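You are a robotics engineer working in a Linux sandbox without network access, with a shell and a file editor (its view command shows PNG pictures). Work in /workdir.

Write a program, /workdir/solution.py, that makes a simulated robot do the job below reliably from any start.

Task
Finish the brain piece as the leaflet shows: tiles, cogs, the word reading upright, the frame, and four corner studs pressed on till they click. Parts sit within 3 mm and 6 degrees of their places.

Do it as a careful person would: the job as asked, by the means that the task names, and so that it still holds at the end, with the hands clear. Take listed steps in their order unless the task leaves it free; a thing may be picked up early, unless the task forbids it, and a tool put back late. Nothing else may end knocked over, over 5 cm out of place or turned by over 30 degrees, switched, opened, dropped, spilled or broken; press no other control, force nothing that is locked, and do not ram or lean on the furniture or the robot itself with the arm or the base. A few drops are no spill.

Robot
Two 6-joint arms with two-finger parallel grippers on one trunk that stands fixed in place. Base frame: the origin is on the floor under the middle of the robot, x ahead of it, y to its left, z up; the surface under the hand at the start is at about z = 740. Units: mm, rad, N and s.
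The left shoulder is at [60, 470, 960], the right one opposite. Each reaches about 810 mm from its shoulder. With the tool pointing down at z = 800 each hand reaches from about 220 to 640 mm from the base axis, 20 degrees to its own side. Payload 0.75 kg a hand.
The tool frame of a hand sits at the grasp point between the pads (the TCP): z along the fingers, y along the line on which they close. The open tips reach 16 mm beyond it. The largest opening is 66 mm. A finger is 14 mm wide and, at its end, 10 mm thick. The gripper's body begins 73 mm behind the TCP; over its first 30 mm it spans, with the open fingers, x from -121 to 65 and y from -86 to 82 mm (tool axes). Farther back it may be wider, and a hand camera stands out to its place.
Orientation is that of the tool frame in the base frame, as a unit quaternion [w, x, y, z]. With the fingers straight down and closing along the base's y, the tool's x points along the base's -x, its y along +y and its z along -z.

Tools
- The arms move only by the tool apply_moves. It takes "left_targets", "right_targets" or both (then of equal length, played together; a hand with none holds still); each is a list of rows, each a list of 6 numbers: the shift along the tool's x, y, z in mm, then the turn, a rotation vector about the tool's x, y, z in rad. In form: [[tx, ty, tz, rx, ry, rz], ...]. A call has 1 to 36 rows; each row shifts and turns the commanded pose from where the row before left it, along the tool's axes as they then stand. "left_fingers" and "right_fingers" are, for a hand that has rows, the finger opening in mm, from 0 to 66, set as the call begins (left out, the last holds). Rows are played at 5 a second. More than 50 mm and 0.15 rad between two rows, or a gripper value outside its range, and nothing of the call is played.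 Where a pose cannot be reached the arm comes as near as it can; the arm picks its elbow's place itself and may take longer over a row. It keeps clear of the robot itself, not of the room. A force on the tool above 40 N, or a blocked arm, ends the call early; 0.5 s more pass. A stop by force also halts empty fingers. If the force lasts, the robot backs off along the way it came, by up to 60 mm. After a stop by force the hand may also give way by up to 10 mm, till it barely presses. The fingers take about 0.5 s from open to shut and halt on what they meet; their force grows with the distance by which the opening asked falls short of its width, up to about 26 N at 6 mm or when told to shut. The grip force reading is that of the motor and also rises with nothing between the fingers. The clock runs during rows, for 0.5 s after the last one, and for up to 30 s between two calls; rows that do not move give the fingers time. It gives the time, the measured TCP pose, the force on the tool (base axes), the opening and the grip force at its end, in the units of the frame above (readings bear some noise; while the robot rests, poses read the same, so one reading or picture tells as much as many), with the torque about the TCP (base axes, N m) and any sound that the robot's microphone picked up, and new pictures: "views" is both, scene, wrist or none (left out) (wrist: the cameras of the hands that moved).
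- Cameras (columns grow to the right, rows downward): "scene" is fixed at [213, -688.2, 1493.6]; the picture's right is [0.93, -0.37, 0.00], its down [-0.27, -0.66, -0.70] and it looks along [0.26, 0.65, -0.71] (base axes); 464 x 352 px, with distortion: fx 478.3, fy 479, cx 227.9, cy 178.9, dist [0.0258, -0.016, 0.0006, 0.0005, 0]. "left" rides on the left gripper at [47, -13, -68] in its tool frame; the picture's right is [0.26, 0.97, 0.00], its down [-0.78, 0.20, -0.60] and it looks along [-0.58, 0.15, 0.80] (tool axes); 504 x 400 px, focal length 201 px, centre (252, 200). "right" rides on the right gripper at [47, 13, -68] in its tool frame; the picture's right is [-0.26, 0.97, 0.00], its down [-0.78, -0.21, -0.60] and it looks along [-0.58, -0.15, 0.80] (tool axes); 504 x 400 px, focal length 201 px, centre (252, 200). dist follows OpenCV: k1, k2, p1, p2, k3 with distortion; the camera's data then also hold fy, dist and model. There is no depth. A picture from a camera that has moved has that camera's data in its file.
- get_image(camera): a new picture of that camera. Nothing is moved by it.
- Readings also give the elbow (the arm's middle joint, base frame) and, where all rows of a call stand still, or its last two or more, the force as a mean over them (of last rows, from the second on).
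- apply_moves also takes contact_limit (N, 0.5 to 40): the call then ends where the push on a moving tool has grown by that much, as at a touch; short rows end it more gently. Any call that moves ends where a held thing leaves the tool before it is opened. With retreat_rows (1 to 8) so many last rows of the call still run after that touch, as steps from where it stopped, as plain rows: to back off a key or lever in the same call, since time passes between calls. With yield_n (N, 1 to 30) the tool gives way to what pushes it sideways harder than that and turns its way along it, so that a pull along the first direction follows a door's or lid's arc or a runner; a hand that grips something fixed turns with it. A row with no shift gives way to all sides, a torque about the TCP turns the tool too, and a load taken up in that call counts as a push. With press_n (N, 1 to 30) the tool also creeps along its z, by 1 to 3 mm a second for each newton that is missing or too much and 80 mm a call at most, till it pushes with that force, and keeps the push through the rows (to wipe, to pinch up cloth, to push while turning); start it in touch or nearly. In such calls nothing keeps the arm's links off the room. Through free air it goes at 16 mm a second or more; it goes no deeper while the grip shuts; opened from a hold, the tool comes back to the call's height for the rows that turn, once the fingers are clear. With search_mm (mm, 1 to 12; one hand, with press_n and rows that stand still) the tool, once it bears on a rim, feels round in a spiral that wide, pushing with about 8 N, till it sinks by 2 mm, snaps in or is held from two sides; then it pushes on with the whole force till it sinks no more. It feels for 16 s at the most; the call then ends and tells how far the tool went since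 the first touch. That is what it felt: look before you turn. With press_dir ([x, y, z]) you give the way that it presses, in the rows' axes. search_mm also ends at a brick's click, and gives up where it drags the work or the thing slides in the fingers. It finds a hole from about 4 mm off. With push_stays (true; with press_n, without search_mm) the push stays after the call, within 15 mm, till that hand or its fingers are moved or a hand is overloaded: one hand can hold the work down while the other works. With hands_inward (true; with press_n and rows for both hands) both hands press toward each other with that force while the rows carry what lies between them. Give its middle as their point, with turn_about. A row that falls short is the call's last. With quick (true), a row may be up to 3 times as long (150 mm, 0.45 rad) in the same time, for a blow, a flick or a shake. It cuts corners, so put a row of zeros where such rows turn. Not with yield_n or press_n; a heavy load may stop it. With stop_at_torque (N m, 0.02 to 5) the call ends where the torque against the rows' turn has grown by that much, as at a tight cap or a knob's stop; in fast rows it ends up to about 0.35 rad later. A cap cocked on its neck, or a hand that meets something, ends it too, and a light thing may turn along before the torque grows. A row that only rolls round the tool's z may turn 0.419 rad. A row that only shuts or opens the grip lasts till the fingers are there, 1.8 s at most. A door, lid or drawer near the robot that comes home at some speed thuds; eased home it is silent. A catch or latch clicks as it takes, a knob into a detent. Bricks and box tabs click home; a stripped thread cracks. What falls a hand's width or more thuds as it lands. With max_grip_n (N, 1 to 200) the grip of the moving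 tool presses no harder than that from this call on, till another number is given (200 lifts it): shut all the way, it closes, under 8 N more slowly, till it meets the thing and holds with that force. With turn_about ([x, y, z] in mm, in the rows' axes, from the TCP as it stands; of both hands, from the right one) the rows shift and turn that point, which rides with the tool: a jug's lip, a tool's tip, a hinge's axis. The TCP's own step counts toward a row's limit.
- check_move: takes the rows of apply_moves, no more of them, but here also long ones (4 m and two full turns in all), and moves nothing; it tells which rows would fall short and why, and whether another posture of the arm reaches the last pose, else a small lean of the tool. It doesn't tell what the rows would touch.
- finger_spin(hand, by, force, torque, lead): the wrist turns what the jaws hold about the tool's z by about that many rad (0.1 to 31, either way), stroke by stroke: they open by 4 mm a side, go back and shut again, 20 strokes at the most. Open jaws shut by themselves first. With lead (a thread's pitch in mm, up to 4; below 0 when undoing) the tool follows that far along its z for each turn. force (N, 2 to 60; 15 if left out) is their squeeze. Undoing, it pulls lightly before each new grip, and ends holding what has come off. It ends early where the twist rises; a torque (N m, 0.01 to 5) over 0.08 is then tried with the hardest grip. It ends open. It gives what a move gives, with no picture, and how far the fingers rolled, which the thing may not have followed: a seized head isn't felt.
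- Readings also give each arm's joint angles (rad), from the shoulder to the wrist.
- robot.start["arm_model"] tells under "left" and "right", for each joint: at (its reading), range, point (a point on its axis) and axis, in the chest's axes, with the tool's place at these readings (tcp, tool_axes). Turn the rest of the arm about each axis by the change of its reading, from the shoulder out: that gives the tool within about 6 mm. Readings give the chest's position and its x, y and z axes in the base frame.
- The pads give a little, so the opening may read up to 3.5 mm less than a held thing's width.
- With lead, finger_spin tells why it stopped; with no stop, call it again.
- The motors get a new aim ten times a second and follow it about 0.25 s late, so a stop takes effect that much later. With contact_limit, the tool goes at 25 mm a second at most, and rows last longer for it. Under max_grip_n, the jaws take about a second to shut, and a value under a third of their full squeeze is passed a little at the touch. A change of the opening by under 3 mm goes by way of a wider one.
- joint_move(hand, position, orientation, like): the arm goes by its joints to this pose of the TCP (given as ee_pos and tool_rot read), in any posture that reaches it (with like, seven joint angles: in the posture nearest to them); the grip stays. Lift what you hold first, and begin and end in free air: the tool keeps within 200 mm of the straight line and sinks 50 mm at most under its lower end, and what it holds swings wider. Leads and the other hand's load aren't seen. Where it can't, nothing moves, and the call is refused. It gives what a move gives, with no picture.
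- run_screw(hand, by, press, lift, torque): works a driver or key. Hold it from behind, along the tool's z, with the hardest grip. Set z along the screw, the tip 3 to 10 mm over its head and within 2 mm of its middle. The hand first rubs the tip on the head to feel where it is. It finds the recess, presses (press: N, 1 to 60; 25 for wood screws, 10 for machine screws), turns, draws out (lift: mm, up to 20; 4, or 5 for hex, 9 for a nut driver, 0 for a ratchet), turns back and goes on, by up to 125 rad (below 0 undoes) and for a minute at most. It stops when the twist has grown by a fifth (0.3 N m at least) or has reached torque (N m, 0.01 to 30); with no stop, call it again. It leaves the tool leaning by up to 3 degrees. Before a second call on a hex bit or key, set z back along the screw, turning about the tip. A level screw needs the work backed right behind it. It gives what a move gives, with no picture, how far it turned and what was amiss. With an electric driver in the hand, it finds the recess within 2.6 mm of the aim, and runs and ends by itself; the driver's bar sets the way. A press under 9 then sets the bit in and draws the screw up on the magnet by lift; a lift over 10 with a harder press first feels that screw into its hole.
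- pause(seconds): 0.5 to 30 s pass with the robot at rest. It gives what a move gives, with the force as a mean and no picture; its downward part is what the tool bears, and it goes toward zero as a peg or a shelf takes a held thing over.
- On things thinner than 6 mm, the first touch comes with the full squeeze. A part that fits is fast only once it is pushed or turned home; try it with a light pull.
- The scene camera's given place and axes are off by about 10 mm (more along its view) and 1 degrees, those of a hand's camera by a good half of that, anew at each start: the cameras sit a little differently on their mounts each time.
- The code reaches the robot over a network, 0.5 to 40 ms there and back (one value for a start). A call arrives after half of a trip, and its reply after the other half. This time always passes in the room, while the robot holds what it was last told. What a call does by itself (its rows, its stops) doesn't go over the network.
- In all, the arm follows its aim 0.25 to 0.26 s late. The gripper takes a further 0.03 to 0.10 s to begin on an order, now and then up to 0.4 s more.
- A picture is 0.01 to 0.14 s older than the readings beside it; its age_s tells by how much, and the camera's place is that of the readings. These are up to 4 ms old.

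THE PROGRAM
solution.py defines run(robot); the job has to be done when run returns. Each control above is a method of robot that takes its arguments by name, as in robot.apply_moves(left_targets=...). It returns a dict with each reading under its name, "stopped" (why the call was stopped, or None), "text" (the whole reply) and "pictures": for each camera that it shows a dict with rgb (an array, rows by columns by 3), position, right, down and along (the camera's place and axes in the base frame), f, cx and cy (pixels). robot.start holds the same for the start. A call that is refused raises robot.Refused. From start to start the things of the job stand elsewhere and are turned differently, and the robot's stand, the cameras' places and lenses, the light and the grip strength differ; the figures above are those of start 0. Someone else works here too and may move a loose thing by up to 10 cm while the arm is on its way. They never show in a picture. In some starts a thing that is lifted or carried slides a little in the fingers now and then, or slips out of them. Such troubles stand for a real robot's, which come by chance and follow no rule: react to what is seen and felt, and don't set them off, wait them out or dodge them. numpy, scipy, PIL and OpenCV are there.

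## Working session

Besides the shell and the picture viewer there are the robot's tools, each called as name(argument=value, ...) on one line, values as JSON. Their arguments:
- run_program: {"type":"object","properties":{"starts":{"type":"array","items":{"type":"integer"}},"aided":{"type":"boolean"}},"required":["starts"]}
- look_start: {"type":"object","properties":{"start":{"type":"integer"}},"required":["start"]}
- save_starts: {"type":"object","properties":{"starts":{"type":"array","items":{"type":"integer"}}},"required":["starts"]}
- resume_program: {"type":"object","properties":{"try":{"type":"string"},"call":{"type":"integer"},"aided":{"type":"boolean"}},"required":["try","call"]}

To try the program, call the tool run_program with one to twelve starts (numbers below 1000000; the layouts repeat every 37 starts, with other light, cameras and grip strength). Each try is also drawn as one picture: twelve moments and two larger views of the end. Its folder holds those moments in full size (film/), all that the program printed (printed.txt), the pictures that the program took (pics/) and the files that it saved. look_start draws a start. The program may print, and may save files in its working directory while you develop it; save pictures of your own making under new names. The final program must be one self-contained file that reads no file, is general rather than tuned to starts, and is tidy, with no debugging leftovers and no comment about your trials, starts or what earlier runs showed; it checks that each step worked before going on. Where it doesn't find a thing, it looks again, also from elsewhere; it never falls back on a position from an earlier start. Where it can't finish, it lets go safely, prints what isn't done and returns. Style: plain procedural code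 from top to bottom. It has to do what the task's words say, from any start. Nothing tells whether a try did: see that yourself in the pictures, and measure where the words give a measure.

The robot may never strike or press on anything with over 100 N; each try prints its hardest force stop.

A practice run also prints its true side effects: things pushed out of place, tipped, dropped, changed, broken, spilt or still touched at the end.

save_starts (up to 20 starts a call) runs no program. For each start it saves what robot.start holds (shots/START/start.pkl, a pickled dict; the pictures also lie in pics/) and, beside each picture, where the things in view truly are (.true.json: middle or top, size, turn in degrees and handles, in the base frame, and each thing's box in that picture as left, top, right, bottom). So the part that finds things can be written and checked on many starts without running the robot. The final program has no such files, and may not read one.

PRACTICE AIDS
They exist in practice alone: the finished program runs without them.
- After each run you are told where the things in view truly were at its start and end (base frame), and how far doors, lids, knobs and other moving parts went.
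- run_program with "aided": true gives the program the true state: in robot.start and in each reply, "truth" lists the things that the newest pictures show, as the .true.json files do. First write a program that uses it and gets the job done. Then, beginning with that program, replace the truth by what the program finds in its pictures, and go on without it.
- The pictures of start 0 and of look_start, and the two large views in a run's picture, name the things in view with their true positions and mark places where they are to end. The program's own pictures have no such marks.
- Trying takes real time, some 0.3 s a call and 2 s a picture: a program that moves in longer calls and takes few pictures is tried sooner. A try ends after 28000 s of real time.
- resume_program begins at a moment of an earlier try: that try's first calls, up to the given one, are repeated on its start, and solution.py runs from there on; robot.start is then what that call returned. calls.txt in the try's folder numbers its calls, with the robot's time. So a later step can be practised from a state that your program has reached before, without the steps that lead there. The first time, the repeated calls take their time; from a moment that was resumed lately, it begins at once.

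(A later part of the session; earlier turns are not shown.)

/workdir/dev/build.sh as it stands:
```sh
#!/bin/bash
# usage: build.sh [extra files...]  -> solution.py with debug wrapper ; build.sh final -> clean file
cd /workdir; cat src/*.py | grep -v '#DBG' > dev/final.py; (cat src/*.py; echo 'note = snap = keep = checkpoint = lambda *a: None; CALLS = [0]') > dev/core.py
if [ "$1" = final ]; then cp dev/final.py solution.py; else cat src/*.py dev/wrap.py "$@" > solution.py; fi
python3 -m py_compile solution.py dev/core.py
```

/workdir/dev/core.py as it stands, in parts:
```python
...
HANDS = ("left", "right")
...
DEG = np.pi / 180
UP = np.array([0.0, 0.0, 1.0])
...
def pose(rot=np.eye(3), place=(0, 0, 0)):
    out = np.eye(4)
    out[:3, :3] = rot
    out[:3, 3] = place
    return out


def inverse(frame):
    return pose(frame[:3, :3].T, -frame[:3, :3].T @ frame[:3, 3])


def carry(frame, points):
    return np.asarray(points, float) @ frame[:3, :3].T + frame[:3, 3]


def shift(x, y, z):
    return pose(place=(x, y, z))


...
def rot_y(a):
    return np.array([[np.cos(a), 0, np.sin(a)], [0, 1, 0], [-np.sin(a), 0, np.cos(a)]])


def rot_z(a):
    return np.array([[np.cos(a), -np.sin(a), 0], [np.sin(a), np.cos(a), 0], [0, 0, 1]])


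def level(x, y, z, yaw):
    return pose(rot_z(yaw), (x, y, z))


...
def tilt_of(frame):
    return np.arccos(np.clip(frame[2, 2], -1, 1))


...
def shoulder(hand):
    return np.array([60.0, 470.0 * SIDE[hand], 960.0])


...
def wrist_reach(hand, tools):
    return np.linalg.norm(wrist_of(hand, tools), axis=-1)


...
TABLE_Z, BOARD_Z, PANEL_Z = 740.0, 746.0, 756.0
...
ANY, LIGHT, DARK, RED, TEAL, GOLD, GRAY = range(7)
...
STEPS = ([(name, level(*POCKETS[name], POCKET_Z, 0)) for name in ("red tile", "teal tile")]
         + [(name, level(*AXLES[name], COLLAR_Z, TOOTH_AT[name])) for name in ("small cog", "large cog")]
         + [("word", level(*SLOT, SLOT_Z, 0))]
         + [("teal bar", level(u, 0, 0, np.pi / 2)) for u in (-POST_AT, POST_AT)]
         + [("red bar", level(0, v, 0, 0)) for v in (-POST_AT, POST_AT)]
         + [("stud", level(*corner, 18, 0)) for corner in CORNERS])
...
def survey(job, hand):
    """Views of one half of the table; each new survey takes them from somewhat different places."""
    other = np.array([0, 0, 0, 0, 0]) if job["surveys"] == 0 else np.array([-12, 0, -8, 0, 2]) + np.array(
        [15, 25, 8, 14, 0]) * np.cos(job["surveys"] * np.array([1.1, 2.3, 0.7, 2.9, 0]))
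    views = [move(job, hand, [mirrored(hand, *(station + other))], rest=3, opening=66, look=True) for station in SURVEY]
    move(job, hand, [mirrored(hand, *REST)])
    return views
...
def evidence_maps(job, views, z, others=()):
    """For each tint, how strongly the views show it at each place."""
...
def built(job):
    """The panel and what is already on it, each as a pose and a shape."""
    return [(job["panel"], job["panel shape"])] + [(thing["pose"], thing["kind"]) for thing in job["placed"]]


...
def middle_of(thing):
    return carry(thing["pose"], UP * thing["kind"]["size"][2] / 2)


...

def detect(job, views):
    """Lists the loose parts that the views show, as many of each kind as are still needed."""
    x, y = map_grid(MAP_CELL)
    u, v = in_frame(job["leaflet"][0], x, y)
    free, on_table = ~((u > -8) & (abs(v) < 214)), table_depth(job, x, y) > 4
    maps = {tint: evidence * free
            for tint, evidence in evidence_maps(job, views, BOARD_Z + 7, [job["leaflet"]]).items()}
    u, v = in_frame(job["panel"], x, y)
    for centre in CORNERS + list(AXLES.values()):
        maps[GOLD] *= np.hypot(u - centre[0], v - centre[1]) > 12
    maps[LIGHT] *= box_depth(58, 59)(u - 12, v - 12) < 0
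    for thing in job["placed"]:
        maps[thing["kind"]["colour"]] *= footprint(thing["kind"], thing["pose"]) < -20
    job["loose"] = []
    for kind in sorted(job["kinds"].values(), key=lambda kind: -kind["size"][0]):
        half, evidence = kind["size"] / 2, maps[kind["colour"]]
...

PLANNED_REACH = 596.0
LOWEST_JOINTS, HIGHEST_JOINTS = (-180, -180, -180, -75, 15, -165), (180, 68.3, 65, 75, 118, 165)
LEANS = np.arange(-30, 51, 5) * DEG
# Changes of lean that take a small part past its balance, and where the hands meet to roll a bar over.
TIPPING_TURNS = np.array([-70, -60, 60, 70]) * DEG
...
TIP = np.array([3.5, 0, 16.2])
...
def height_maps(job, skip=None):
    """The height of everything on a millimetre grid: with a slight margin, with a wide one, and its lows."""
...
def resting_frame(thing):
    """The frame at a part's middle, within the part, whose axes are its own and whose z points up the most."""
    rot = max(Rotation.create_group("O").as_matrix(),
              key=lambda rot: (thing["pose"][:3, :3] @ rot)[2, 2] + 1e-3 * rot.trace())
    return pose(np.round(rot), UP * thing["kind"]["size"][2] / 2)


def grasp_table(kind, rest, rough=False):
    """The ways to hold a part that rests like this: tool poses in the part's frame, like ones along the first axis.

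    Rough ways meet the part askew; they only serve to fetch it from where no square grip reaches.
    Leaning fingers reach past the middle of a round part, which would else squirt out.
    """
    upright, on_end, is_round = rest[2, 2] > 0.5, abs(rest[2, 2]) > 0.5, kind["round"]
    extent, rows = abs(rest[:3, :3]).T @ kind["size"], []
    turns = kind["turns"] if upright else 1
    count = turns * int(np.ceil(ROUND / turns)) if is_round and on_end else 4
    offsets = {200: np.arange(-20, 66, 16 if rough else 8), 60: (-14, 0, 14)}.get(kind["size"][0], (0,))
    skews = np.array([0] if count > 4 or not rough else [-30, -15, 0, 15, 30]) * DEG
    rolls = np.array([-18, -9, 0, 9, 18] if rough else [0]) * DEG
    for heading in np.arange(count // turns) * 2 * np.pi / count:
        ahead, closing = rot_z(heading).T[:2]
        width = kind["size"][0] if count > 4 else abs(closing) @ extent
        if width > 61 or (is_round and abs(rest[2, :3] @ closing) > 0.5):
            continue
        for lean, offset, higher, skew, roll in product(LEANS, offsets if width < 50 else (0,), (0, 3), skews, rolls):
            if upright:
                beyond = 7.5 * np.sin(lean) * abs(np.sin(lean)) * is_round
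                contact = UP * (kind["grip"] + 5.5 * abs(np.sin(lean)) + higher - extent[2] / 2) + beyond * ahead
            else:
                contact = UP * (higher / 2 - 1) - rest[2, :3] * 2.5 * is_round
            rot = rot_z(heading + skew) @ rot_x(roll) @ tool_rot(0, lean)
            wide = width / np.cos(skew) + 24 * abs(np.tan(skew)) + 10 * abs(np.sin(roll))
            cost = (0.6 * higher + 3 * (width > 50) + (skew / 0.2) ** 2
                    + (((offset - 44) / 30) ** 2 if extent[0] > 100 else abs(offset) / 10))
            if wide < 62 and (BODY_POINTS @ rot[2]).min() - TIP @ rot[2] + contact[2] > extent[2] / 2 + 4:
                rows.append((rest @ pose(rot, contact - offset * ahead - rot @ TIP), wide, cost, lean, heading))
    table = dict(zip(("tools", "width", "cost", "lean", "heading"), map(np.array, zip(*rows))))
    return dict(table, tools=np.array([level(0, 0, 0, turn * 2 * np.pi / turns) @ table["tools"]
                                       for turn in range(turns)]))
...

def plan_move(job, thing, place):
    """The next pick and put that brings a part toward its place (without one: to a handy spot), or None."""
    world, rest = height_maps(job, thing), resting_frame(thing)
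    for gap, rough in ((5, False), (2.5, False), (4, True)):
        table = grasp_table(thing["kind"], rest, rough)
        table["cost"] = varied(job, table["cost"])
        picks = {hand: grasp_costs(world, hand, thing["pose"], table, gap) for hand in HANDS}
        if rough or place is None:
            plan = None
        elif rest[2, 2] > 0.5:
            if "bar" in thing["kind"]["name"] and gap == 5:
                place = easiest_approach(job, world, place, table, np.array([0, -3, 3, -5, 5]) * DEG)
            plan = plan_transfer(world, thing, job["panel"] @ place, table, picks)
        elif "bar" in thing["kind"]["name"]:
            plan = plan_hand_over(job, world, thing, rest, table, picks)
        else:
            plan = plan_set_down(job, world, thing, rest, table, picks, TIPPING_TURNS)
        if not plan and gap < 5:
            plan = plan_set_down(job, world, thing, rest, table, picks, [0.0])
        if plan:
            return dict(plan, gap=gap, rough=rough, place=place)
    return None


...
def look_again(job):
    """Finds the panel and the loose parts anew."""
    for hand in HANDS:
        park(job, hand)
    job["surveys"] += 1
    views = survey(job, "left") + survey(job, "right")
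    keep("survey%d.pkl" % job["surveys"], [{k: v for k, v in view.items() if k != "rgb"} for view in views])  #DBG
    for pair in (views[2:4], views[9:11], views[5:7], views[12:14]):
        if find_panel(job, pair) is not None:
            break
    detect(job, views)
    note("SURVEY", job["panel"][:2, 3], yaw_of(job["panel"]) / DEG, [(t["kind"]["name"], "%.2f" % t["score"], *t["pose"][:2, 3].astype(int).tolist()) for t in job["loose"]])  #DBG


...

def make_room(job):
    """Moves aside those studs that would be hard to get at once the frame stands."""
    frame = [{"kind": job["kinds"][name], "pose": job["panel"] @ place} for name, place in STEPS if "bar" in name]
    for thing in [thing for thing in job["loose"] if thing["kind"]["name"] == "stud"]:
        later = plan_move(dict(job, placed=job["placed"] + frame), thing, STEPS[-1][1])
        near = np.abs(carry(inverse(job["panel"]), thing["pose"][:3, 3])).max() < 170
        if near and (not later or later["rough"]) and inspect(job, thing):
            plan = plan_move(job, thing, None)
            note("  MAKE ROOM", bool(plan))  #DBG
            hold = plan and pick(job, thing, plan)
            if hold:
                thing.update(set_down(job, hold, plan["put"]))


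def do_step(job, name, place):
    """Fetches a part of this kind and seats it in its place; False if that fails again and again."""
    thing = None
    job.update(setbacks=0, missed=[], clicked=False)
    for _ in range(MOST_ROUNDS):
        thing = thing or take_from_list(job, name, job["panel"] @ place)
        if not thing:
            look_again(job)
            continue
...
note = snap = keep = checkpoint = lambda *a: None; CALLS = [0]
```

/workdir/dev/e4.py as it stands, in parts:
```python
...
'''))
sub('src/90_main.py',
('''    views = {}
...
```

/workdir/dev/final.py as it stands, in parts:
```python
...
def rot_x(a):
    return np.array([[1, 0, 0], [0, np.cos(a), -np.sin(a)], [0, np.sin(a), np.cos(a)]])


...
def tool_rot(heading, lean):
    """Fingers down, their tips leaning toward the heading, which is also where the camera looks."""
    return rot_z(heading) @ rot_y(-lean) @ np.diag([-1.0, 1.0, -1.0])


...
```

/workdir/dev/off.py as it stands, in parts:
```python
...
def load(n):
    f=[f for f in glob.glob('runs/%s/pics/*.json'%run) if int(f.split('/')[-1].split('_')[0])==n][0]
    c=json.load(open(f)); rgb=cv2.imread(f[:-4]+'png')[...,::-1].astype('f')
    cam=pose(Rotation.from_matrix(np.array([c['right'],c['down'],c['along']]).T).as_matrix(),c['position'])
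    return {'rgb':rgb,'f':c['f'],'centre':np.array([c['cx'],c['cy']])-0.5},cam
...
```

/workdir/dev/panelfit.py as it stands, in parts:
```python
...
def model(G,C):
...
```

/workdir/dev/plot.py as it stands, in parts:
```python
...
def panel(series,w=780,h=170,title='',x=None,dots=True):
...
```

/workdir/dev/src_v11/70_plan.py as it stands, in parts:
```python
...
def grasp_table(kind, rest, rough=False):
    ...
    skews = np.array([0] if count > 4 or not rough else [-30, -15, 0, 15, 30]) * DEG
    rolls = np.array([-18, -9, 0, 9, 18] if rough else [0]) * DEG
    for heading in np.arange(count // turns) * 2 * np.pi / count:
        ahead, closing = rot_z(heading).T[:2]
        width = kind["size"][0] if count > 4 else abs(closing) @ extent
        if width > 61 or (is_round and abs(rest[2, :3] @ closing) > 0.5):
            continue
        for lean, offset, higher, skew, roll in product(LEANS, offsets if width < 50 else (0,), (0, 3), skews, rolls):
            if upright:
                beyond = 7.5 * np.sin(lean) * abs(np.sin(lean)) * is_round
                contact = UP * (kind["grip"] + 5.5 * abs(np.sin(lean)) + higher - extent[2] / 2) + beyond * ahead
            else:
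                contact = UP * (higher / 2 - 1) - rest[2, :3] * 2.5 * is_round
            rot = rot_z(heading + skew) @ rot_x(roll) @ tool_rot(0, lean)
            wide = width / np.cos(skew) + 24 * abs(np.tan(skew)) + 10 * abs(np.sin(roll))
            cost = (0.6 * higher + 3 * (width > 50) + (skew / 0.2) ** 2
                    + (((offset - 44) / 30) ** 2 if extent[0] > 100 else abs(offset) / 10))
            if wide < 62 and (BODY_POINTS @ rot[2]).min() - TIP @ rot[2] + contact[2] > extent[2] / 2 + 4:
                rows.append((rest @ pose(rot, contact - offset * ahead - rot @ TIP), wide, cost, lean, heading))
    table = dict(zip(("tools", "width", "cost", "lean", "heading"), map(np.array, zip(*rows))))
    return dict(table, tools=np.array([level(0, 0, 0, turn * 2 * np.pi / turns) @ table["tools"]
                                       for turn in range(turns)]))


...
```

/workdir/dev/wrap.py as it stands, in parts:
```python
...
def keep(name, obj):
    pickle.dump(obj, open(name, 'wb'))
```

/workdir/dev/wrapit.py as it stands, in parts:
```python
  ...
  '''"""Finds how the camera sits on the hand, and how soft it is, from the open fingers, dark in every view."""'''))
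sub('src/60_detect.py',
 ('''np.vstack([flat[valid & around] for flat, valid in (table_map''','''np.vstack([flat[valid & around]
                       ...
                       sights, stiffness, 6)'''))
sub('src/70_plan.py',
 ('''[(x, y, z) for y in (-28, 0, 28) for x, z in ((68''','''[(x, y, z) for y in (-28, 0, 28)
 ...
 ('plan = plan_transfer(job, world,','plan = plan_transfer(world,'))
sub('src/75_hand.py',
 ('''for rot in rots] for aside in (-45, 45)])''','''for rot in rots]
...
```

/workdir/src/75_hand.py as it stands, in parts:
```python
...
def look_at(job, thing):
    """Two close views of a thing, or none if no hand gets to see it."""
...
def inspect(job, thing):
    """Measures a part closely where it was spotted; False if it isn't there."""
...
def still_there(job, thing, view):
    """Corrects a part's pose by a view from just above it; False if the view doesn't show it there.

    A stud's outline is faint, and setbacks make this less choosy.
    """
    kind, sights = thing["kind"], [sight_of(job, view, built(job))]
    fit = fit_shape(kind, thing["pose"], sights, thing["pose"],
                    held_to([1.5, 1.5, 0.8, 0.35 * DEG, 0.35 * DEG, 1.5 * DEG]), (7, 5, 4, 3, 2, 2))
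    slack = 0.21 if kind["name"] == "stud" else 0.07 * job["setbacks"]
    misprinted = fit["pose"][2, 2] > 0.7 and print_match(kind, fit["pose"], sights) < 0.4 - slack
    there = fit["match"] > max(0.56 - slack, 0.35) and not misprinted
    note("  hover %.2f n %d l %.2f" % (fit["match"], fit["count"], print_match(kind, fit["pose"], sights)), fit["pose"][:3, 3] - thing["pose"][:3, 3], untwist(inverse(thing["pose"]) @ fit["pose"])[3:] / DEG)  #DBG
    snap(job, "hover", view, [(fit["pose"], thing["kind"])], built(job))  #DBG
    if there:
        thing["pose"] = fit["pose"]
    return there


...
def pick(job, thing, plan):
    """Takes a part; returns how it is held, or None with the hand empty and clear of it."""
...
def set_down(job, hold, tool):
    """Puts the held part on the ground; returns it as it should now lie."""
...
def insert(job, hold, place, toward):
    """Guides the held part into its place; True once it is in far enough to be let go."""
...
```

View /workdir/dev/a.png

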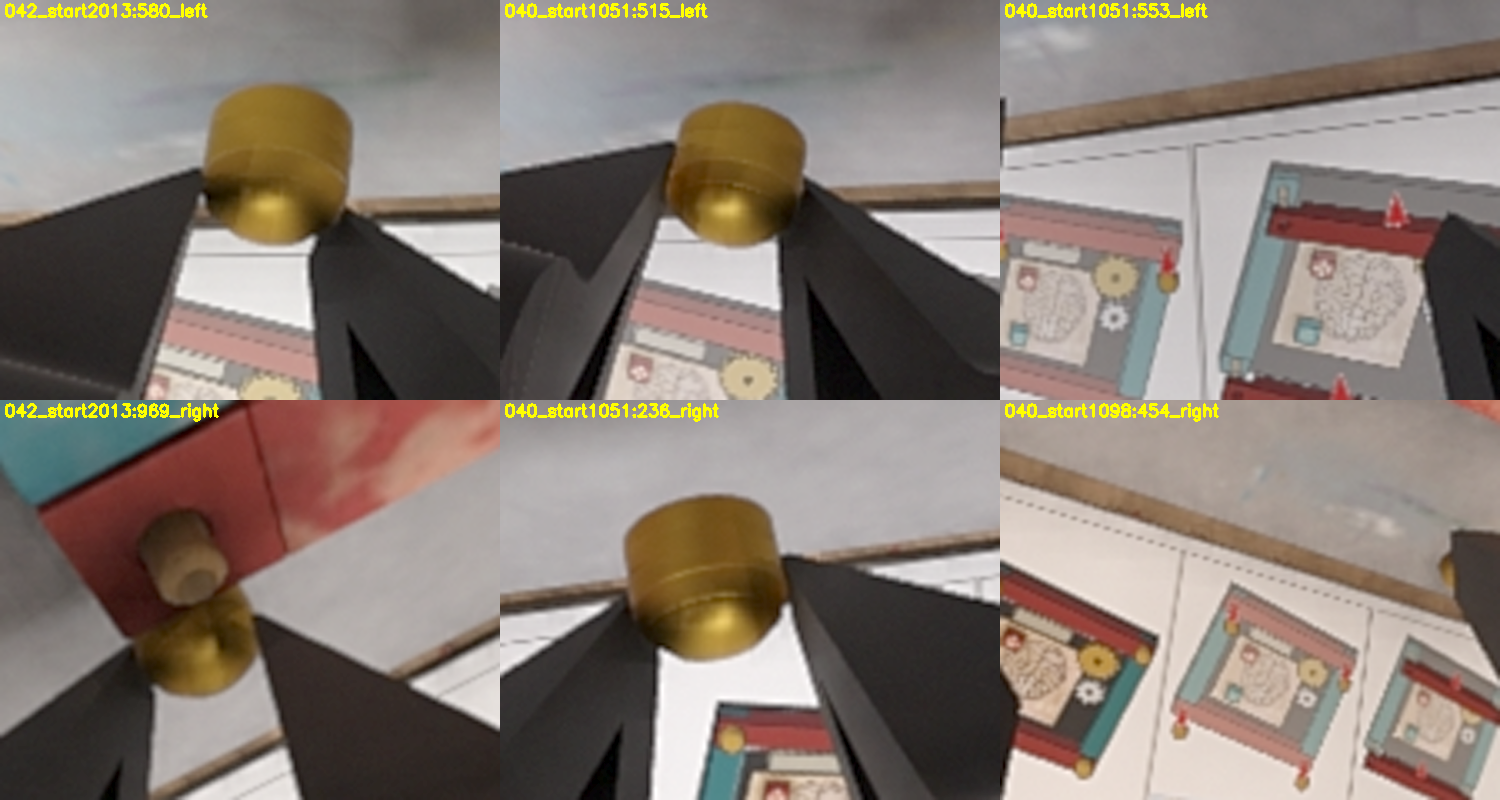

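```bash
cd /workdir && cp -r src dev/src_v12 && python3 - <<'E'
def sub(path, old, new):
    s=open(path).read(); assert s.count(old)==1,(path,old,s.count(old)); open(path,'w').write(s.replace(old,new))
P='src/70_plan.py'
sub(P,'''PLANNED_REACH = 596.0
''','''PLANNED_REACH = 596.0
# How far from a shoulder the hand has to lean steeply to reach the table.
FAR_OFF = 660.0
''')
sub(P,'''def grasp_table(kind, rest, rough=False):''','''def grasp_table(kind, rest, rough=False, fetch=False):''')
sub(P,'''    Leaning fingers reach past the middle of a round part, which would else squirt out.
''','''    Leaning fingers reach past the middle of a round part, which would else squirt out.
    A stud that is only fetched may be held lower, well below its dome.
''')
sub(P,'''    rolls = np.array([-18, -9, 0, 9, 18] if rough else [0]) * DEG
''','''    rolls = np.array([-18, -9, 0, 9, 18] if rough else [0]) * DEG
    heights = (-2.5, 0, 3) if fetch and upright and kind["name"] == "stud" else (0, 3)
''')
sub(P,'''        if width > 61 or (is_round and abs(rest[2, :3] @ closing) > 0.5):
            continue
        for lean, offset, higher, skew, roll in product(LEANS, offsets if width < 50 else (0,), (0, 3), skews, rolls):
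''','''        end_on = is_round and abs(rest[2, :3] @ closing) > 0.5
        if width > 61 or (end_on and not rough):
            continue
        for lean, offset, higher, skew, roll in product(LEANS, offsets if width < 50 else (0,), heights, skews, rolls):
''')
sub(P,'''                contact = UP * (higher / 2 - 1) - rest[2, :3] * 2.5 * is_round
''','''                contact = UP * (higher / 2 - 1) + (3 * ahead if end_on else -rest[2, :3] * 2.5 * is_round)
''')
sub(P,'''def plan_move(job, thing, place):
    """The next pick and put that brings a part toward its place (without one: to a handy spot), or None."""
    world, rest = height_maps(job, thing), resting_frame(thing)
    for gap, rough in ((5, False), (2.5, False), (4, True)):
        table = grasp_table(thing["kind"], rest, rough)
''','''def far_off(thing):
    return min(np.linalg.norm((middle_of(thing) - shoulder(hand))[:2]) for hand in HANDS) > FAR_OFF


def plan_move(job, thing, place):
    """The next pick and put that brings a part toward its place (without one: to a handy spot), or None."""
    world, rest = height_maps(job, thing), resting_frame(thing)
    fetch = place is None or (thing["kind"]["name"] == "stud" and far_off(thing))
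    for gap, rough in ((5, False), (2.5, False), (4, True)):
        table = grasp_table(thing["kind"], rest, rough, fetch or rough)
''')
sub(P,'''        if rough or place is None:
''','''        if rough or fetch:
''')
sub(P,'''        if not plan and gap < 5:
''','''        if not plan and (gap < 5 or fetch):
''')
sub('src/75_hand.py','''    A stud's outline is faint, and setbacks make this less choosy.
''','''    A stud's outline is faint, and setbacks make this less choosy. A part that is mostly hidden keeps its pose.
''')
sub('src/75_hand.py','''    if there:
        thing["pose"] = fit["pose"]
''','''    if there and fit["count"] > 20:
        thing["pose"] = fit["pose"]
''')
sub('src/60_detect.py','''    maps = {tint: evidence * free
            for tint, evidence in evidence_maps(job, views, BOARD_Z + 7, [job["leaflet"]]).items()}
''','''    others = [job["leaflet"]] + [(frame, model) for frame, model in built(job)[1:] if model["colour"] == GOLD]
    maps = {tint: evidence * free for tint, evidence in evidence_maps(job, views, BOARD_Z + 7, others).items()}
''')
M='src/90_main.py'
sub(M,'''    """Finds the panel and the loose parts anew."""
''','''    """Finds the panel and the loose parts anew. Once the frame stands, this takes a look behind it too."""
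''')
sub(M,'''            break
    detect(job, views)
''','''            break
    if STEPS[len(job["placed"])][0] == "stud":
        for aside in (-65, 65):
            behind = shift(130, aside, BOARD_Z - PANEL_Z) @ job["panel"]
            views += look_at(job, {"kind": job["kinds"]["stud"], "pose": behind})
    keep("survey%d.pkl" % job["surveys"], [{k: v for k, v in view.items() if k != "rgb"} for view in views])  #DBG
    detect(job, views)
''')
sub(M,'''    views = survey(job, "left") + survey(job, "right")
    keep("survey%d.pkl" % job["surveys"], [{k: v for k, v in view.items() if k != "rgb"} for view in views])  #DBG
''','''    views = survey(job, "left") + survey(job, "right")
''')
s=open(M).read(); a=s.index('def make_room'); b=s.index('def do_step')
s=s[:a]+'''def hemmed_in(job, thing):
    """Whether a stud lies so near the panel that it would be hard to get at once the frame stands."""
    if np.abs(carry(inverse(job["panel"]), thing["pose"][:3, 3])).max() > 170:
        return False
    frame = [{"kind": job["kinds"][name], "pose": job["panel"] @ place} for name, place in STEPS if "bar" in name]
    later = not far_off(thing) and plan_move(dict(job, placed=job["placed"] + frame), thing, STEPS[-1][1])
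    return not later or later["rough"]


def make_room(job):
    """Moves aside those studs that the frame would hem in."""
    for thing in [thing for thing in job["loose"] if thing["kind"]["name"] == "stud"]:
        job["setbacks"] = 0
        while job["setbacks"] < 5 and hemmed_in(job, thing):
            plan = inspect(job, thing) and plan_move(job, thing, None)
            note("  MAKE ROOM", bool(plan))  #DBG
            hold = plan and pick(job, thing, plan)
            if hold:
                thing.update(set_down(job, hold, plan["put"]))
            job["setbacks"] += 1


'''+s[b:]
open(M,'w').write(s)
E
dev/build.sh && cat > dev/p4.py <<'E'
import sys,pickle,time,numpy as np
sys.path.insert(0,'dev')
import core as C
from core import *
np.set_printoptions(suppress=True,precision=1,linewidth=200)
def show(job,thing,p,t):
    if not p: print('   NONE %.1fs'%t); return
    tool=thing['pose']@p['grasp']; tip=carry(tool,TIP)
    print('  ',p['hand'],'final',p['final'],'gap',p['gap'],'rough',p['rough'],'w %.1f'%p['width'],'lean %.0f'%(180-tilt_of(tool)/DEG),'reach %.0f'%wrist_reach(p['hand'],tool),'tip z %.1f'%(tip[2]-BOARD_Z),'put',p['put'][:3,3],'%.1fs'%t)
for n in (5,12):
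    job=pickle.load(open('runs/040_start1051/job%d.pkl'%n,'rb')); job['kinds']=job['kinds']; job['loose']=[t for t in job['loose'] if t['kind']['name']!='stud']
    print('job',n,job['panel'][:2,3]); kind=job['kinds']['stud']
    for xy in ((628,-83),(644,97),(641,-60),(630,-30),(660,0),(700,-274)):
        thing={'kind':kind,'pose':level(*xy,BOARD_Z,0)}; t=time.time(); print(xy,far_off(thing)); show(job,thing,plan_move(job,thing,STEPS[-1][1]),time.time()-t)
    for yaw in range(0,360,45):
        rot=rot_z(yaw*DEG)@rot_y(np.pi/2); thing={'kind':kind,'pose':pose(rot,np.array([641,-60,BOARD_Z+9.4])-rot@UP*7.75)}
        t=time.time(); print('side',yaw,end=''); show(job,thing,plan_move(job,thing,STEPS[-1][1]),time.time()-t)
E
python3 dev/p4.py
```

```text
job 5 [507.4   5.7]
(628, -83) True
   right final False gap 5 rough False w 19.0 lean 30 reach 585 tip z 10.2 put [ 412.8 -217.6  772. ] 0.3s
(644, 97) True
   left final False gap 5 rough False w 19.0 lean 35 reach 575 tip z 5.2 put [434.  236.  766.4] 0.2s
(641, -60) True
   right final False gap 5 rough False w 19.0 lean 45 reach 568 tip z 5.9 put [ 410.  -210.8  765.8] 0.2s
(630, -30) True
   right final False gap 5 rough False w 19.0 lean 45 reach 577 tip z 8.4 put [ 410.  -210.8  768.3] 0.2s
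(660, 0) True
   NONE 0.2s
(700, -274) True
   right final False gap 5 rough False w 19.0 lean 25 reach 581 tip z 4.3 put [ 477.5 -331.7  763.5] 0.2s
side 0   right final False gap 4 rough True w 26.1 lean 45 reach 573 tip z 8.4 put [ 429.6 -224.5  768.3] 1.5s
side 45   right final False gap 5 rough False w 19.0 lean 40 reach 576 tip z 8.4 put [ 428.9 -231.1  769.1] 1.2s
side 90   right final False gap 4 rough True w 22.5 lean 45 reach 577 tip z 8.4 put [ 407.7 -210.3  768.3] 1.6s
side 135   right final False gap 4 rough True w 15.5 lean 40 reach 582 tip z 8.4 put [ 410.  -211.3  769.1] 1.8s
side 180   right final False gap 4 rough True w 26.1 lean 45 reach 577 tip z 8.4 put [ 411.1 -209.5  768.3] 1.7s
side 225   right final False gap 5 rough False w 19.0 lean 40 reach 581 tip z 8.4 put [ 415.2 -216.   769.1] 1.3s
side 270   right final False gap 4 rough True w 22.5 lean 45 reach 577 tip z 8.4 put [ 416.1 -216.8  768.3] 1.7s
side 315   right final False gap 4 rough True w 15.5 lean 40 reach 582 tip z 8.4 put [ 438.1 -242.4  769.1] 2.1s
job 12 [508.7   5.5]
(628, -83) True
   right final False gap 4 rough True w 22.1 lean 30 reach 577 tip z 9.8 put [ 415.5 -208.1  768.4] 0.3s
(644, 97) True
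   left final False gap 5 rough False w 19.0 lean 35 reach 575 tip z 10.7 put [434.  236.  771.9] 0.3s
(641, -60) True
   right final False gap 5 rough False w 19.0 lean 45 reach 578 tip z 11.4 put [ 410.  -210.8  771.3] 0.2s
(630, -30) True
   NONE 0.3s
(660, 0) True
   NONE 0.3s
(700, -274) True
   right final False gap 5 rough False w 19.0 lean 25 reach 579 tip z 4.3 put [ 477.5 -331.7  763.5] 0.2s
side 0   right final False gap 4 rough True w 27.7 lean 36 reach 587 tip z 9.9 put [ 450.  -272.1  771. ] 1.4s
side 45   NONE 0.5s
side 90   right final False gap 4 rough True w 24.0 lean 41 reach 579 tip z 8.4 put [ 405.8 -212.1  768.9] 1.3s
side 135   right final False gap 4 rough True w 33.3 lean 41 reach 579 tip z 8.4 put [ 409.2 -210.9  768.9] 1.3s
side 180   right final False gap 4 rough True w 27.7 lean 41 reach 578 tip z 8.4 put [ 439.9 -262.5  768.9] 1.3s
side 225   right final False gap 4 rough True w 37.4 lean 41 reach 579 tip z 8.4 put [ 415.6 -215.   768.9] 1.2s
side 270   right final False gap 4 rough True w 24.0 lean 41 reach 579 tip z 8.4 put [ 439.6 -241.2  768.9] 1.2s
side 315   right final False gap 4 rough True w 33.3 lean 41 reach 579 tip z 8.4 put [ 449.3 -268.   768.9] 1.8s
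```

```bash
cd /workdir && python3 - <<'E'
def sub(path, old, new):
    s=open(path).read(); assert s.count(old)==1,(path,old,s.count(old)); open(path,'w').write(s.replace(old,new))
P='src/70_plan.py'
sub(P,'''    A stud that is only fetched may be held lower, well below its dome.
''','''    They slide off a stud's dome, so they keep below it, the more so where it is only fetched.
''')
sub(P,'''    heights = (-2.5, 0, 3) if fetch and upright and kind["name"] == "stud" else (0, 3)
''','''    domed = upright and kind["name"] == "stud"
    heights = (-2.5, 0, 3) if domed and fetch else (0, 3)
''')
sub(P,'''            if upright:
                beyond =''','''            if domed and higher > 0 and abs(lean) > 22 * DEG and not rough:
                continue
            if upright:
                beyond =''')
sub(P,'''            cost = (0.6 * higher + 3 * (width > 50)''','''            cost = (higher * (0.6 + 4 * domed * np.sin(lean) ** 2) + 3 * (width > 50)''')
E
dev/build.sh && python3 dev/p4.py | grep -v "^side"; sed -n '/^def grasp_table/,/^def grasp_costs/p' src/70_plan.py
```

```text
job 5 [507.4   5.7]
(628, -83) True
   right final False gap 5 rough False w 19.0 lean 45 reach 575 tip z 5.9 put [ 410.  -210.8  765.8] 0.2s
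(644, 97) True
   left final False gap 5 rough False w 19.0 lean 35 reach 575 tip z 5.2 put [434.  236.  766.4] 0.3s
(641, -60) True
   right final False gap 5 rough False w 19.0 lean 45 reach 568 tip z 5.9 put [ 410.  -210.8  765.8] 0.2s
(630, -30) True
   right final False gap 5 rough False w 19.0 lean 45 reach 577 tip z 8.4 put [ 410.  -210.8  768.3] 0.2s
(660, 0) True
   NONE 0.3s
(700, -274) True
   right final False gap 5 rough False w 19.0 lean 30 reach 566 tip z 4.8 put [ 478.  -331.4  763. ] 0.2s
job 12 [508.7   5.5]
(628, -83) True
   right final False gap 4 rough True w 22.1 lean 30 reach 577 tip z 9.8 put [ 415.5 -208.1  768.4] 0.3s
(644, 97) True
   left final False gap 5 rough False w 19.0 lean 30 reach 590 tip z 4.8 put [436.8 241.6 766.5] 0.2s
(641, -60) True
   right final False gap 4 rough True w 20.6 lean 41 reach 579 tip z 8.0 put [ 415.2 -216.3  768.5] 0.4s
(630, -30) True
   NONE 0.3s
(660, 0) True
   NONE 0.2s
(700, -274) True
   right final False gap 5 rough False w 19.0 lean 30 reach 567 tip z 4.8 put [ 470.  -332.8  766.5] 0.2s
def grasp_table(kind, rest, rough=False, fetch=False):
    """The ways to hold a part that rests like this: tool poses in the part's frame, like ones along the first axis.

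    Rough ways meet the part askew; they only serve to fetch it from where no square grip reaches.
    Leaning fingers reach past the middle of a round part, which would else squirt out.
    They slide off a stud's dome, so they keep below it, the more so where it is only fetched.
    """
    upright, on_end, is_round = rest[2, 2] > 0.5, abs(rest[2, 2]) > 0.5, kind["round"]
    extent, rows = abs(rest[:3, :3]).T @ kind["size"], []
    turns = kind["turns"] if upright else 1
    count = turns * int(np.ceil(ROUND / turns)) if is_round and on_end else 4
    offsets = {200: np.arange(-20, 66, 16 if rough else 8), 60: (-14, 0, 14)}.get(kind["size"][0], (0,))
    skews = np.array([0] if count > 4 or not rough else [-30, -15, 0, 15, 30]) * DEG
    rolls = np.array([-18, -9, 0, 9, 18] if rough else [0]) * DEG
    domed = upright and kind["name"] == "stud"
    heights = (-2.5, 0, 3) if domed and fetch else (0, 3)
    for heading in np.arange(count // turns) * 2 * np.pi / count:
        ahead, closing = rot_z(heading).T[:2]
        width = kind["size"][0] if count > 4 else abs(closing) @ extent
        end_on = is_round and abs(rest[2, :3] @ closing) > 0.5
        if width > 61 or (end_on and not rough):
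            continue
        for lean, offset, higher, skew, roll in product(LEANS, offsets if width < 50 else (0,), heights, skews, rolls):
            if domed and higher > 0 and abs(lean) > 22 * DEG and not rough:
                continue
            if upright:
                beyond = 7.5 * np.sin(lean) * abs(np.sin(lean)) * is_round
                contact = UP * (kind["grip"] + 5.5 * abs(np.sin(lean)) + higher - extent[2] / 2) + beyond * ahead
            else:
                contact = UP * (higher / 2 - 1) + (3 * ahead if end_on else -rest[2, :3] * 2.5 * is_round)
            rot = rot_z(heading + skew) @ rot_x(roll) @ tool_rot(0, lean)
            wide = width / np.cos(skew) + 24 * abs(np.tan(skew)) + 10 * abs(np.sin(roll))
            cost = (higher * (0.6 + 4 * domed * np.sin(lean) ** 2) + 3 * (width > 50) + (skew / 0.2) ** 2
                    + (((offset - 44) / 30) ** 2 if extent[0] > 100 else abs(offset) / 10))
            if wide < 62 and (BODY_POINTS @ rot[2]).min() - TIP @ rot[2] + contact[2] > extent[2] / 2 + 4:
                rows.append((rest @ pose(rot, contact - offset * ahead - rot @ TIP), wide, cost, lean, heading))
    table = dict(zip(("tools", "width", "cost", "lean", "heading"), map(np.array, zip(*rows))))
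    return dict(table, tools=np.array([level(0, 0, 0, turn * 2 * np.pi / turns) @ table["tools"]
                                       for turn in range(turns)]))


def grasp_costs(world, hand, frame, table, gap, wanted=True):
```

```bash
cd /workdir && python3 - <<'E'
def sub(path, old, new):
    s=open(path).read(); assert s.count(old)==1,(path,old,s.count(old)); open(path,'w').write(s.replace(old,new))
P='src/70_plan.py'
sub(P,'''                continue
            if upright:
''','''                continue
            rot = rot_z(heading + skew) @ rot_x(roll) @ tool_rot(0, lean)
            if upright:
''')
sub(P,'''(3 * ahead if end_on else -rest[2, :3] * 2.5 * is_round)
            rot = rot_z(heading + skew) @ rot_x(roll) @ tool_rot(0, lean)
''','''(3 * rot[:, 2] if end_on else -rest[2, :3] * 2.5 * is_round)
''')
E
dev/build.sh && python3 dev/p4.py | grep "^side"; ls shots | head -50 | tr '\n' ' '; ls shots/1; python3 - <<'E'
import json,glob,numpy as np
for s in range(37):
    fs=glob.glob('/workdir/shots/%d/**/*.true.json'%s,recursive=True); st={}; panel=None
    for f in fs:
        d=json.load(open(f)); d=d if isinstance(d,list) else d.get('things',d)
        for t in d:
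            m=t.get('middle')
            if t['name']=='corner stud': st[tuple(np.round(m[:2]))]=1
            if 'panel' in t['name']: panel=np.round(m[:2])
    out=[(int(x),int(y),int(min(np.hypot(x-60,y-470),np.hypot(x-60,y+470)))) for x,y in st if min(np.hypot(x-60,y-470),np.hypot(x-60,y+470))>650 or (x>panel[0]+100 and x<panel[0]+170 and abs(y-panel[1])<130)]
    if out: print(s,panel,out)
E
```

```text
side 0   right final False gap 4 rough True w 26.1 lean 45 reach 573 tip z 8.4 put [ 429.6 -224.5  768.3] 1.3s
side 45   right final False gap 5 rough False w 19.0 lean 40 reach 576 tip z 8.4 put [ 428.9 -231.1  769.1] 0.9s
side 90   right final False gap 4 rough True w 22.5 lean 45 reach 577 tip z 6.3 put [ 408.2 -209.4  766.2] 1.5s
side 135   right final False gap 4 rough True w 15.5 lean 40 reach 581 tip z 6.1 put [ 410.  -210.2  766.8] 2.1s
side 180   right final False gap 4 rough True w 26.1 lean 45 reach 577 tip z 8.4 put [ 411.1 -209.5  768.3] 1.2s
side 225   right final False gap 5 rough False w 19.0 lean 40 reach 581 tip z 8.4 put [ 415.2 -216.   769.1] 1.1s
side 270   right final False gap 4 rough True w 22.5 lean 45 reach 577 tip z 6.3 put [ 416.6 -217.8  766.2] 1.5s
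side 315   right final False gap 4 rough True w 15.5 lean 40 reach 581 tip z 6.1 put [ 439.  -242.9  766.8] 1.6s
side 0   right final False gap 4 rough True w 27.7 lean 36 reach 587 tip z 9.9 put [ 450.  -272.1  771. ] 1.4s
side 45   NONE 0.4s
side 90   right final False gap 4 rough True w 24.0 lean 41 reach 578 tip z 7.6 put [ 406.6 -210.9  768.1] 1.3s
side 135   NONE 0.4s
side 180   right final False gap 4 rough True w 27.7 lean 41 reach 578 tip z 8.4 put [ 439.9 -262.5  768.9] 1.2s
side 225   right final False gap 4 rough True w 37.4 lean 41 reach 579 tip z 8.4 put [ 415.6 -215.   768.9] 1.2s
side 270   right final False gap 4 rough True w 24.0 lean 41 reach 578 tip z 7.6 put [ 439.5 -242.7  768.1] 1.2s
side 315   NONE 0.4s
0 1 10 11 12 13 14 15 16 17 18 19 2 20 21 22 23 24 25 26 27 28 29 3 30 31 32 33 34 35 36 4 5 6 7 8 9 pics
start.pklTraceback (most recent call last):
  File "<stdin>", line 9, in <module>
TypeError: 'NoneType' object is not subscriptable
```

```bash
cd /workdir; ls shots/1/pics; head -c 700 shots/1/pics/*scene.true.json; echo; head -c 1500 dev/truth_tab.txt
```

```text
000_left.json
000_left.png
000_left.true.json
000_right.json
000_right.png
000_right.true.json
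000_scene.json
000_scene.png
000_scene.true.json
{"time_s": 0.0, "things": [{"name": "mounted brain panel", "centre": [452.0, -50.0, 764.0], "size": [200.0, 200.0, 36.0], "yaw": -90.0, "tilt": 0, "foot_top_z": [746.0, 782.0], "box": [127, 111, 250, 201]}, {"name": "teal flower tile", "centre": [312.0, -54.0, 748.0], "size": [17.0, 17.0, 17.0], "yaw": 111.0, "tilt": 0, "foot_top_z": [740.0, 757.0], "box": [119, 171, 132, 185]}, {"name": "red flower tile", "centre": [320.0, -94.0, 751.0], "size": [17.0, 17.0, 17.0], "yaw": 156.0, "tilt": 25, "foot_top_z": [740.0, 762.0], "box": [130, 181, 142, 195]}, {"name": "large cog", "centre": [306.0, 147.0, 744.0], "size": [47.0, 47.0, 9.0], "yaw": -84.0, "tilt": 0, "foot_top_z": [740.0, 749.0], "box":
START 0 [338.1, 104.4, 1014.4] [395.2, -242.8, 1048.9] [0.0, 0.1, 959.9] [ 213.  -688.2 1493.6]
   corner stud            [324.0, 211.0, 751.0] [19.0, 19.0, 16.0] 76.0 24 [739.0, 763.0]
   corner stud            [432.0, -320.0, 754.0] [19.0, 19.0, 16.0] 38.0 0 [746.0, 761.0]
   corner stud            [505.0, -355.0, 754.0] [19.0, 19.0, 16.0] 163.0 0 [746.0, 761.0]
   corner stud            [608.0, 229.0, 754.0] [19.0, 19.0, 16.0] -93.0 0 [746.0, 761.0]
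   gray project board     [492.0, -50.0, 743.0] [780.0, 320.0, 6.0] -90.0 0 [740.0, 746.0]
   large cog              [470.0, 154.0, 750.0] [47.0, 47.0, 9.0] -178.0 0 [746.0, 755.0]
   mounted brain panel    [452.0, -50.0, 764.0] [200.0, 200.0, 36.0] -90.0 0 [746.0, 782.0]
   red flower tile        [669.0, -358.0, 749.0] [17.0, 17.0, 17.0] 90.0 90 [740.0, 757.0]
   red frame bar          [405.0, -208.0, 755.0] [200.0, 24.0, 18.0] 0.0 0 [746.0, 764.0]
   red frame bar          [557.0, -295.0, 755.0] [200.0, 24.0, 18.0] -90.0 0 [746.0, 764.0]
   small cog              [333.0, -280.0, 750.0] [31.0, 31.0, 9.0] -97.0 0 [746.0, 755.0]
   teal flower tile       [419.0, 92.0, 754.0] [17.0, 17.0, 17.0] -106.0 0 [746.0, 763.0]
   teal frame bar         [460.0, 253.0, 755.0] [200.0, 24.0, 18.0] -175.0 0 [746.0, 764.0]
   teal frame bar         [537.0, 362.0, 753.0] [200.0, 24.0, 18.0] -164.0 6 [740.0, 766.0]
   word block             [302.0, 85.0, 747.0] [60.0, 16.0, 15.0] -69.0 0 [740.0, 755.0]
START 1 [338.2, 105.3, 993.7] [369.9, -195.0
```

```bash
cd /workdir && python3 - <<'E'
import json,glob,numpy as np
for s in range(37):
    st={}; panel=None
    for f in glob.glob('shots/%d/pics/*.true.json'%s):
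        for t in json.load(open(f))['things']:
            m=t.get('centre')
            if t['name']=='corner stud': st[tuple(np.round(m[:2]))]=1
            if 'panel' in t['name']: panel=np.round(m[:2])
    d=lambda x,y:min(np.hypot(x-60,y-470),np.hypot(x-60,y+470))
    out=[(int(x),int(y),int(d(x,y)),'behind' if (panel[0]+100<x<panel[0]+170 and abs(y-panel[1])<130) else '') for x,y in st if d(x,y)>655 or (panel[0]+100<x<panel[0]+170 and abs(y-panel[1])<130)]
    if out: print(s,panel,out)
E
cat > dev/hide.py <<'E'


# dev test: forget the studs once the frame stands, and in some starts leave them where they are
_room, _step = make_room, do_step
def make_room(job):
    if int(abs(job["robot"].start["left_joint angles"][1]) * 1000) % 2: note("NO ROOM MADE")
    else: _room(job)
def do_step(job, name, place):
    if len(job["placed"]) in (9, 11, 12): job["loose"] = []
    return _step(job, name, place)
E
dev/build.sh dev/hide.py; cat dev/sum.sh
```

```text
1 [452. -50.] [(614, -162, 633, 'behind')]
3 [462.  -8.] [(622, -57, 697, 'behind')]
7 [459. -57.] [(612, -21, 711, 'behind')]
8 [400.  60.] [(562, 69, 642, 'behind')]
9 [452.   0.] [(605, 110, 653, 'behind')]
13 [452. -50.] [(631, 92, 684, '')]
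14 [452. 100.] [(581, 76, 653, 'behind')]
15 [502.   0.] [(644, 97, 692, 'behind'), (628, -83, 687, 'behind')]
16 [414.  25.] [(565, 78, 639, 'behind')]
17 [402.   0.] [(699, -274, 668, '')]
19 [502. -50.] [(681, 201, 676, '')]
20 [402.   0.] [(528, -26, 645, 'behind')]
22 [402.  47.] [(567, 57, 653, 'behind')]
25 [452. -50.] [(631, 75, 694, ''), (593, -150, 621, 'behind')]
29 [391.   0.] [(580, 28, 682, '')]
30 [360. -69.] [(562, 38, 662, '')]
31 [ 391. -138.] [(552, -121, 603, 'behind')]
32 [452. -50.] [(634, 61, 704, '')]
33 [402.   0.] [(541, -92, 611, 'behind')]
34 [452. -50.] [(612, -154, 636, 'behind')]
35 [ 444. -133.] [(602, -222, 596, 'behind')]
#!/bin/bash
for d in /workdir/runs/$1_start*; do echo "== ${d##*start}: $(grep END $d/notes.txt | cut -d'[' -f1) | $(grep 'STEP\|STOPPED\|SETBACK\|FALLEN\|NO PLAN\|STALLED\|regripped\|pop\|REFUSED\|OUT OF\|MAKE\|PEEK\|ROLL' $d/notes.txt | sed 's/|[0-9]*|[0-9]* */:/; s/SETBACK /S/; s/STOPPED.*left the tool.*/SLIP/; s/STOPPED.*/STOP/' | cut -c1-24 | awk '/STEP/{s=$2; next} {printf "%s%s; ", (s==t?"":"["s"]"), $0; t=s}' | cut -c1-420)"; done
```

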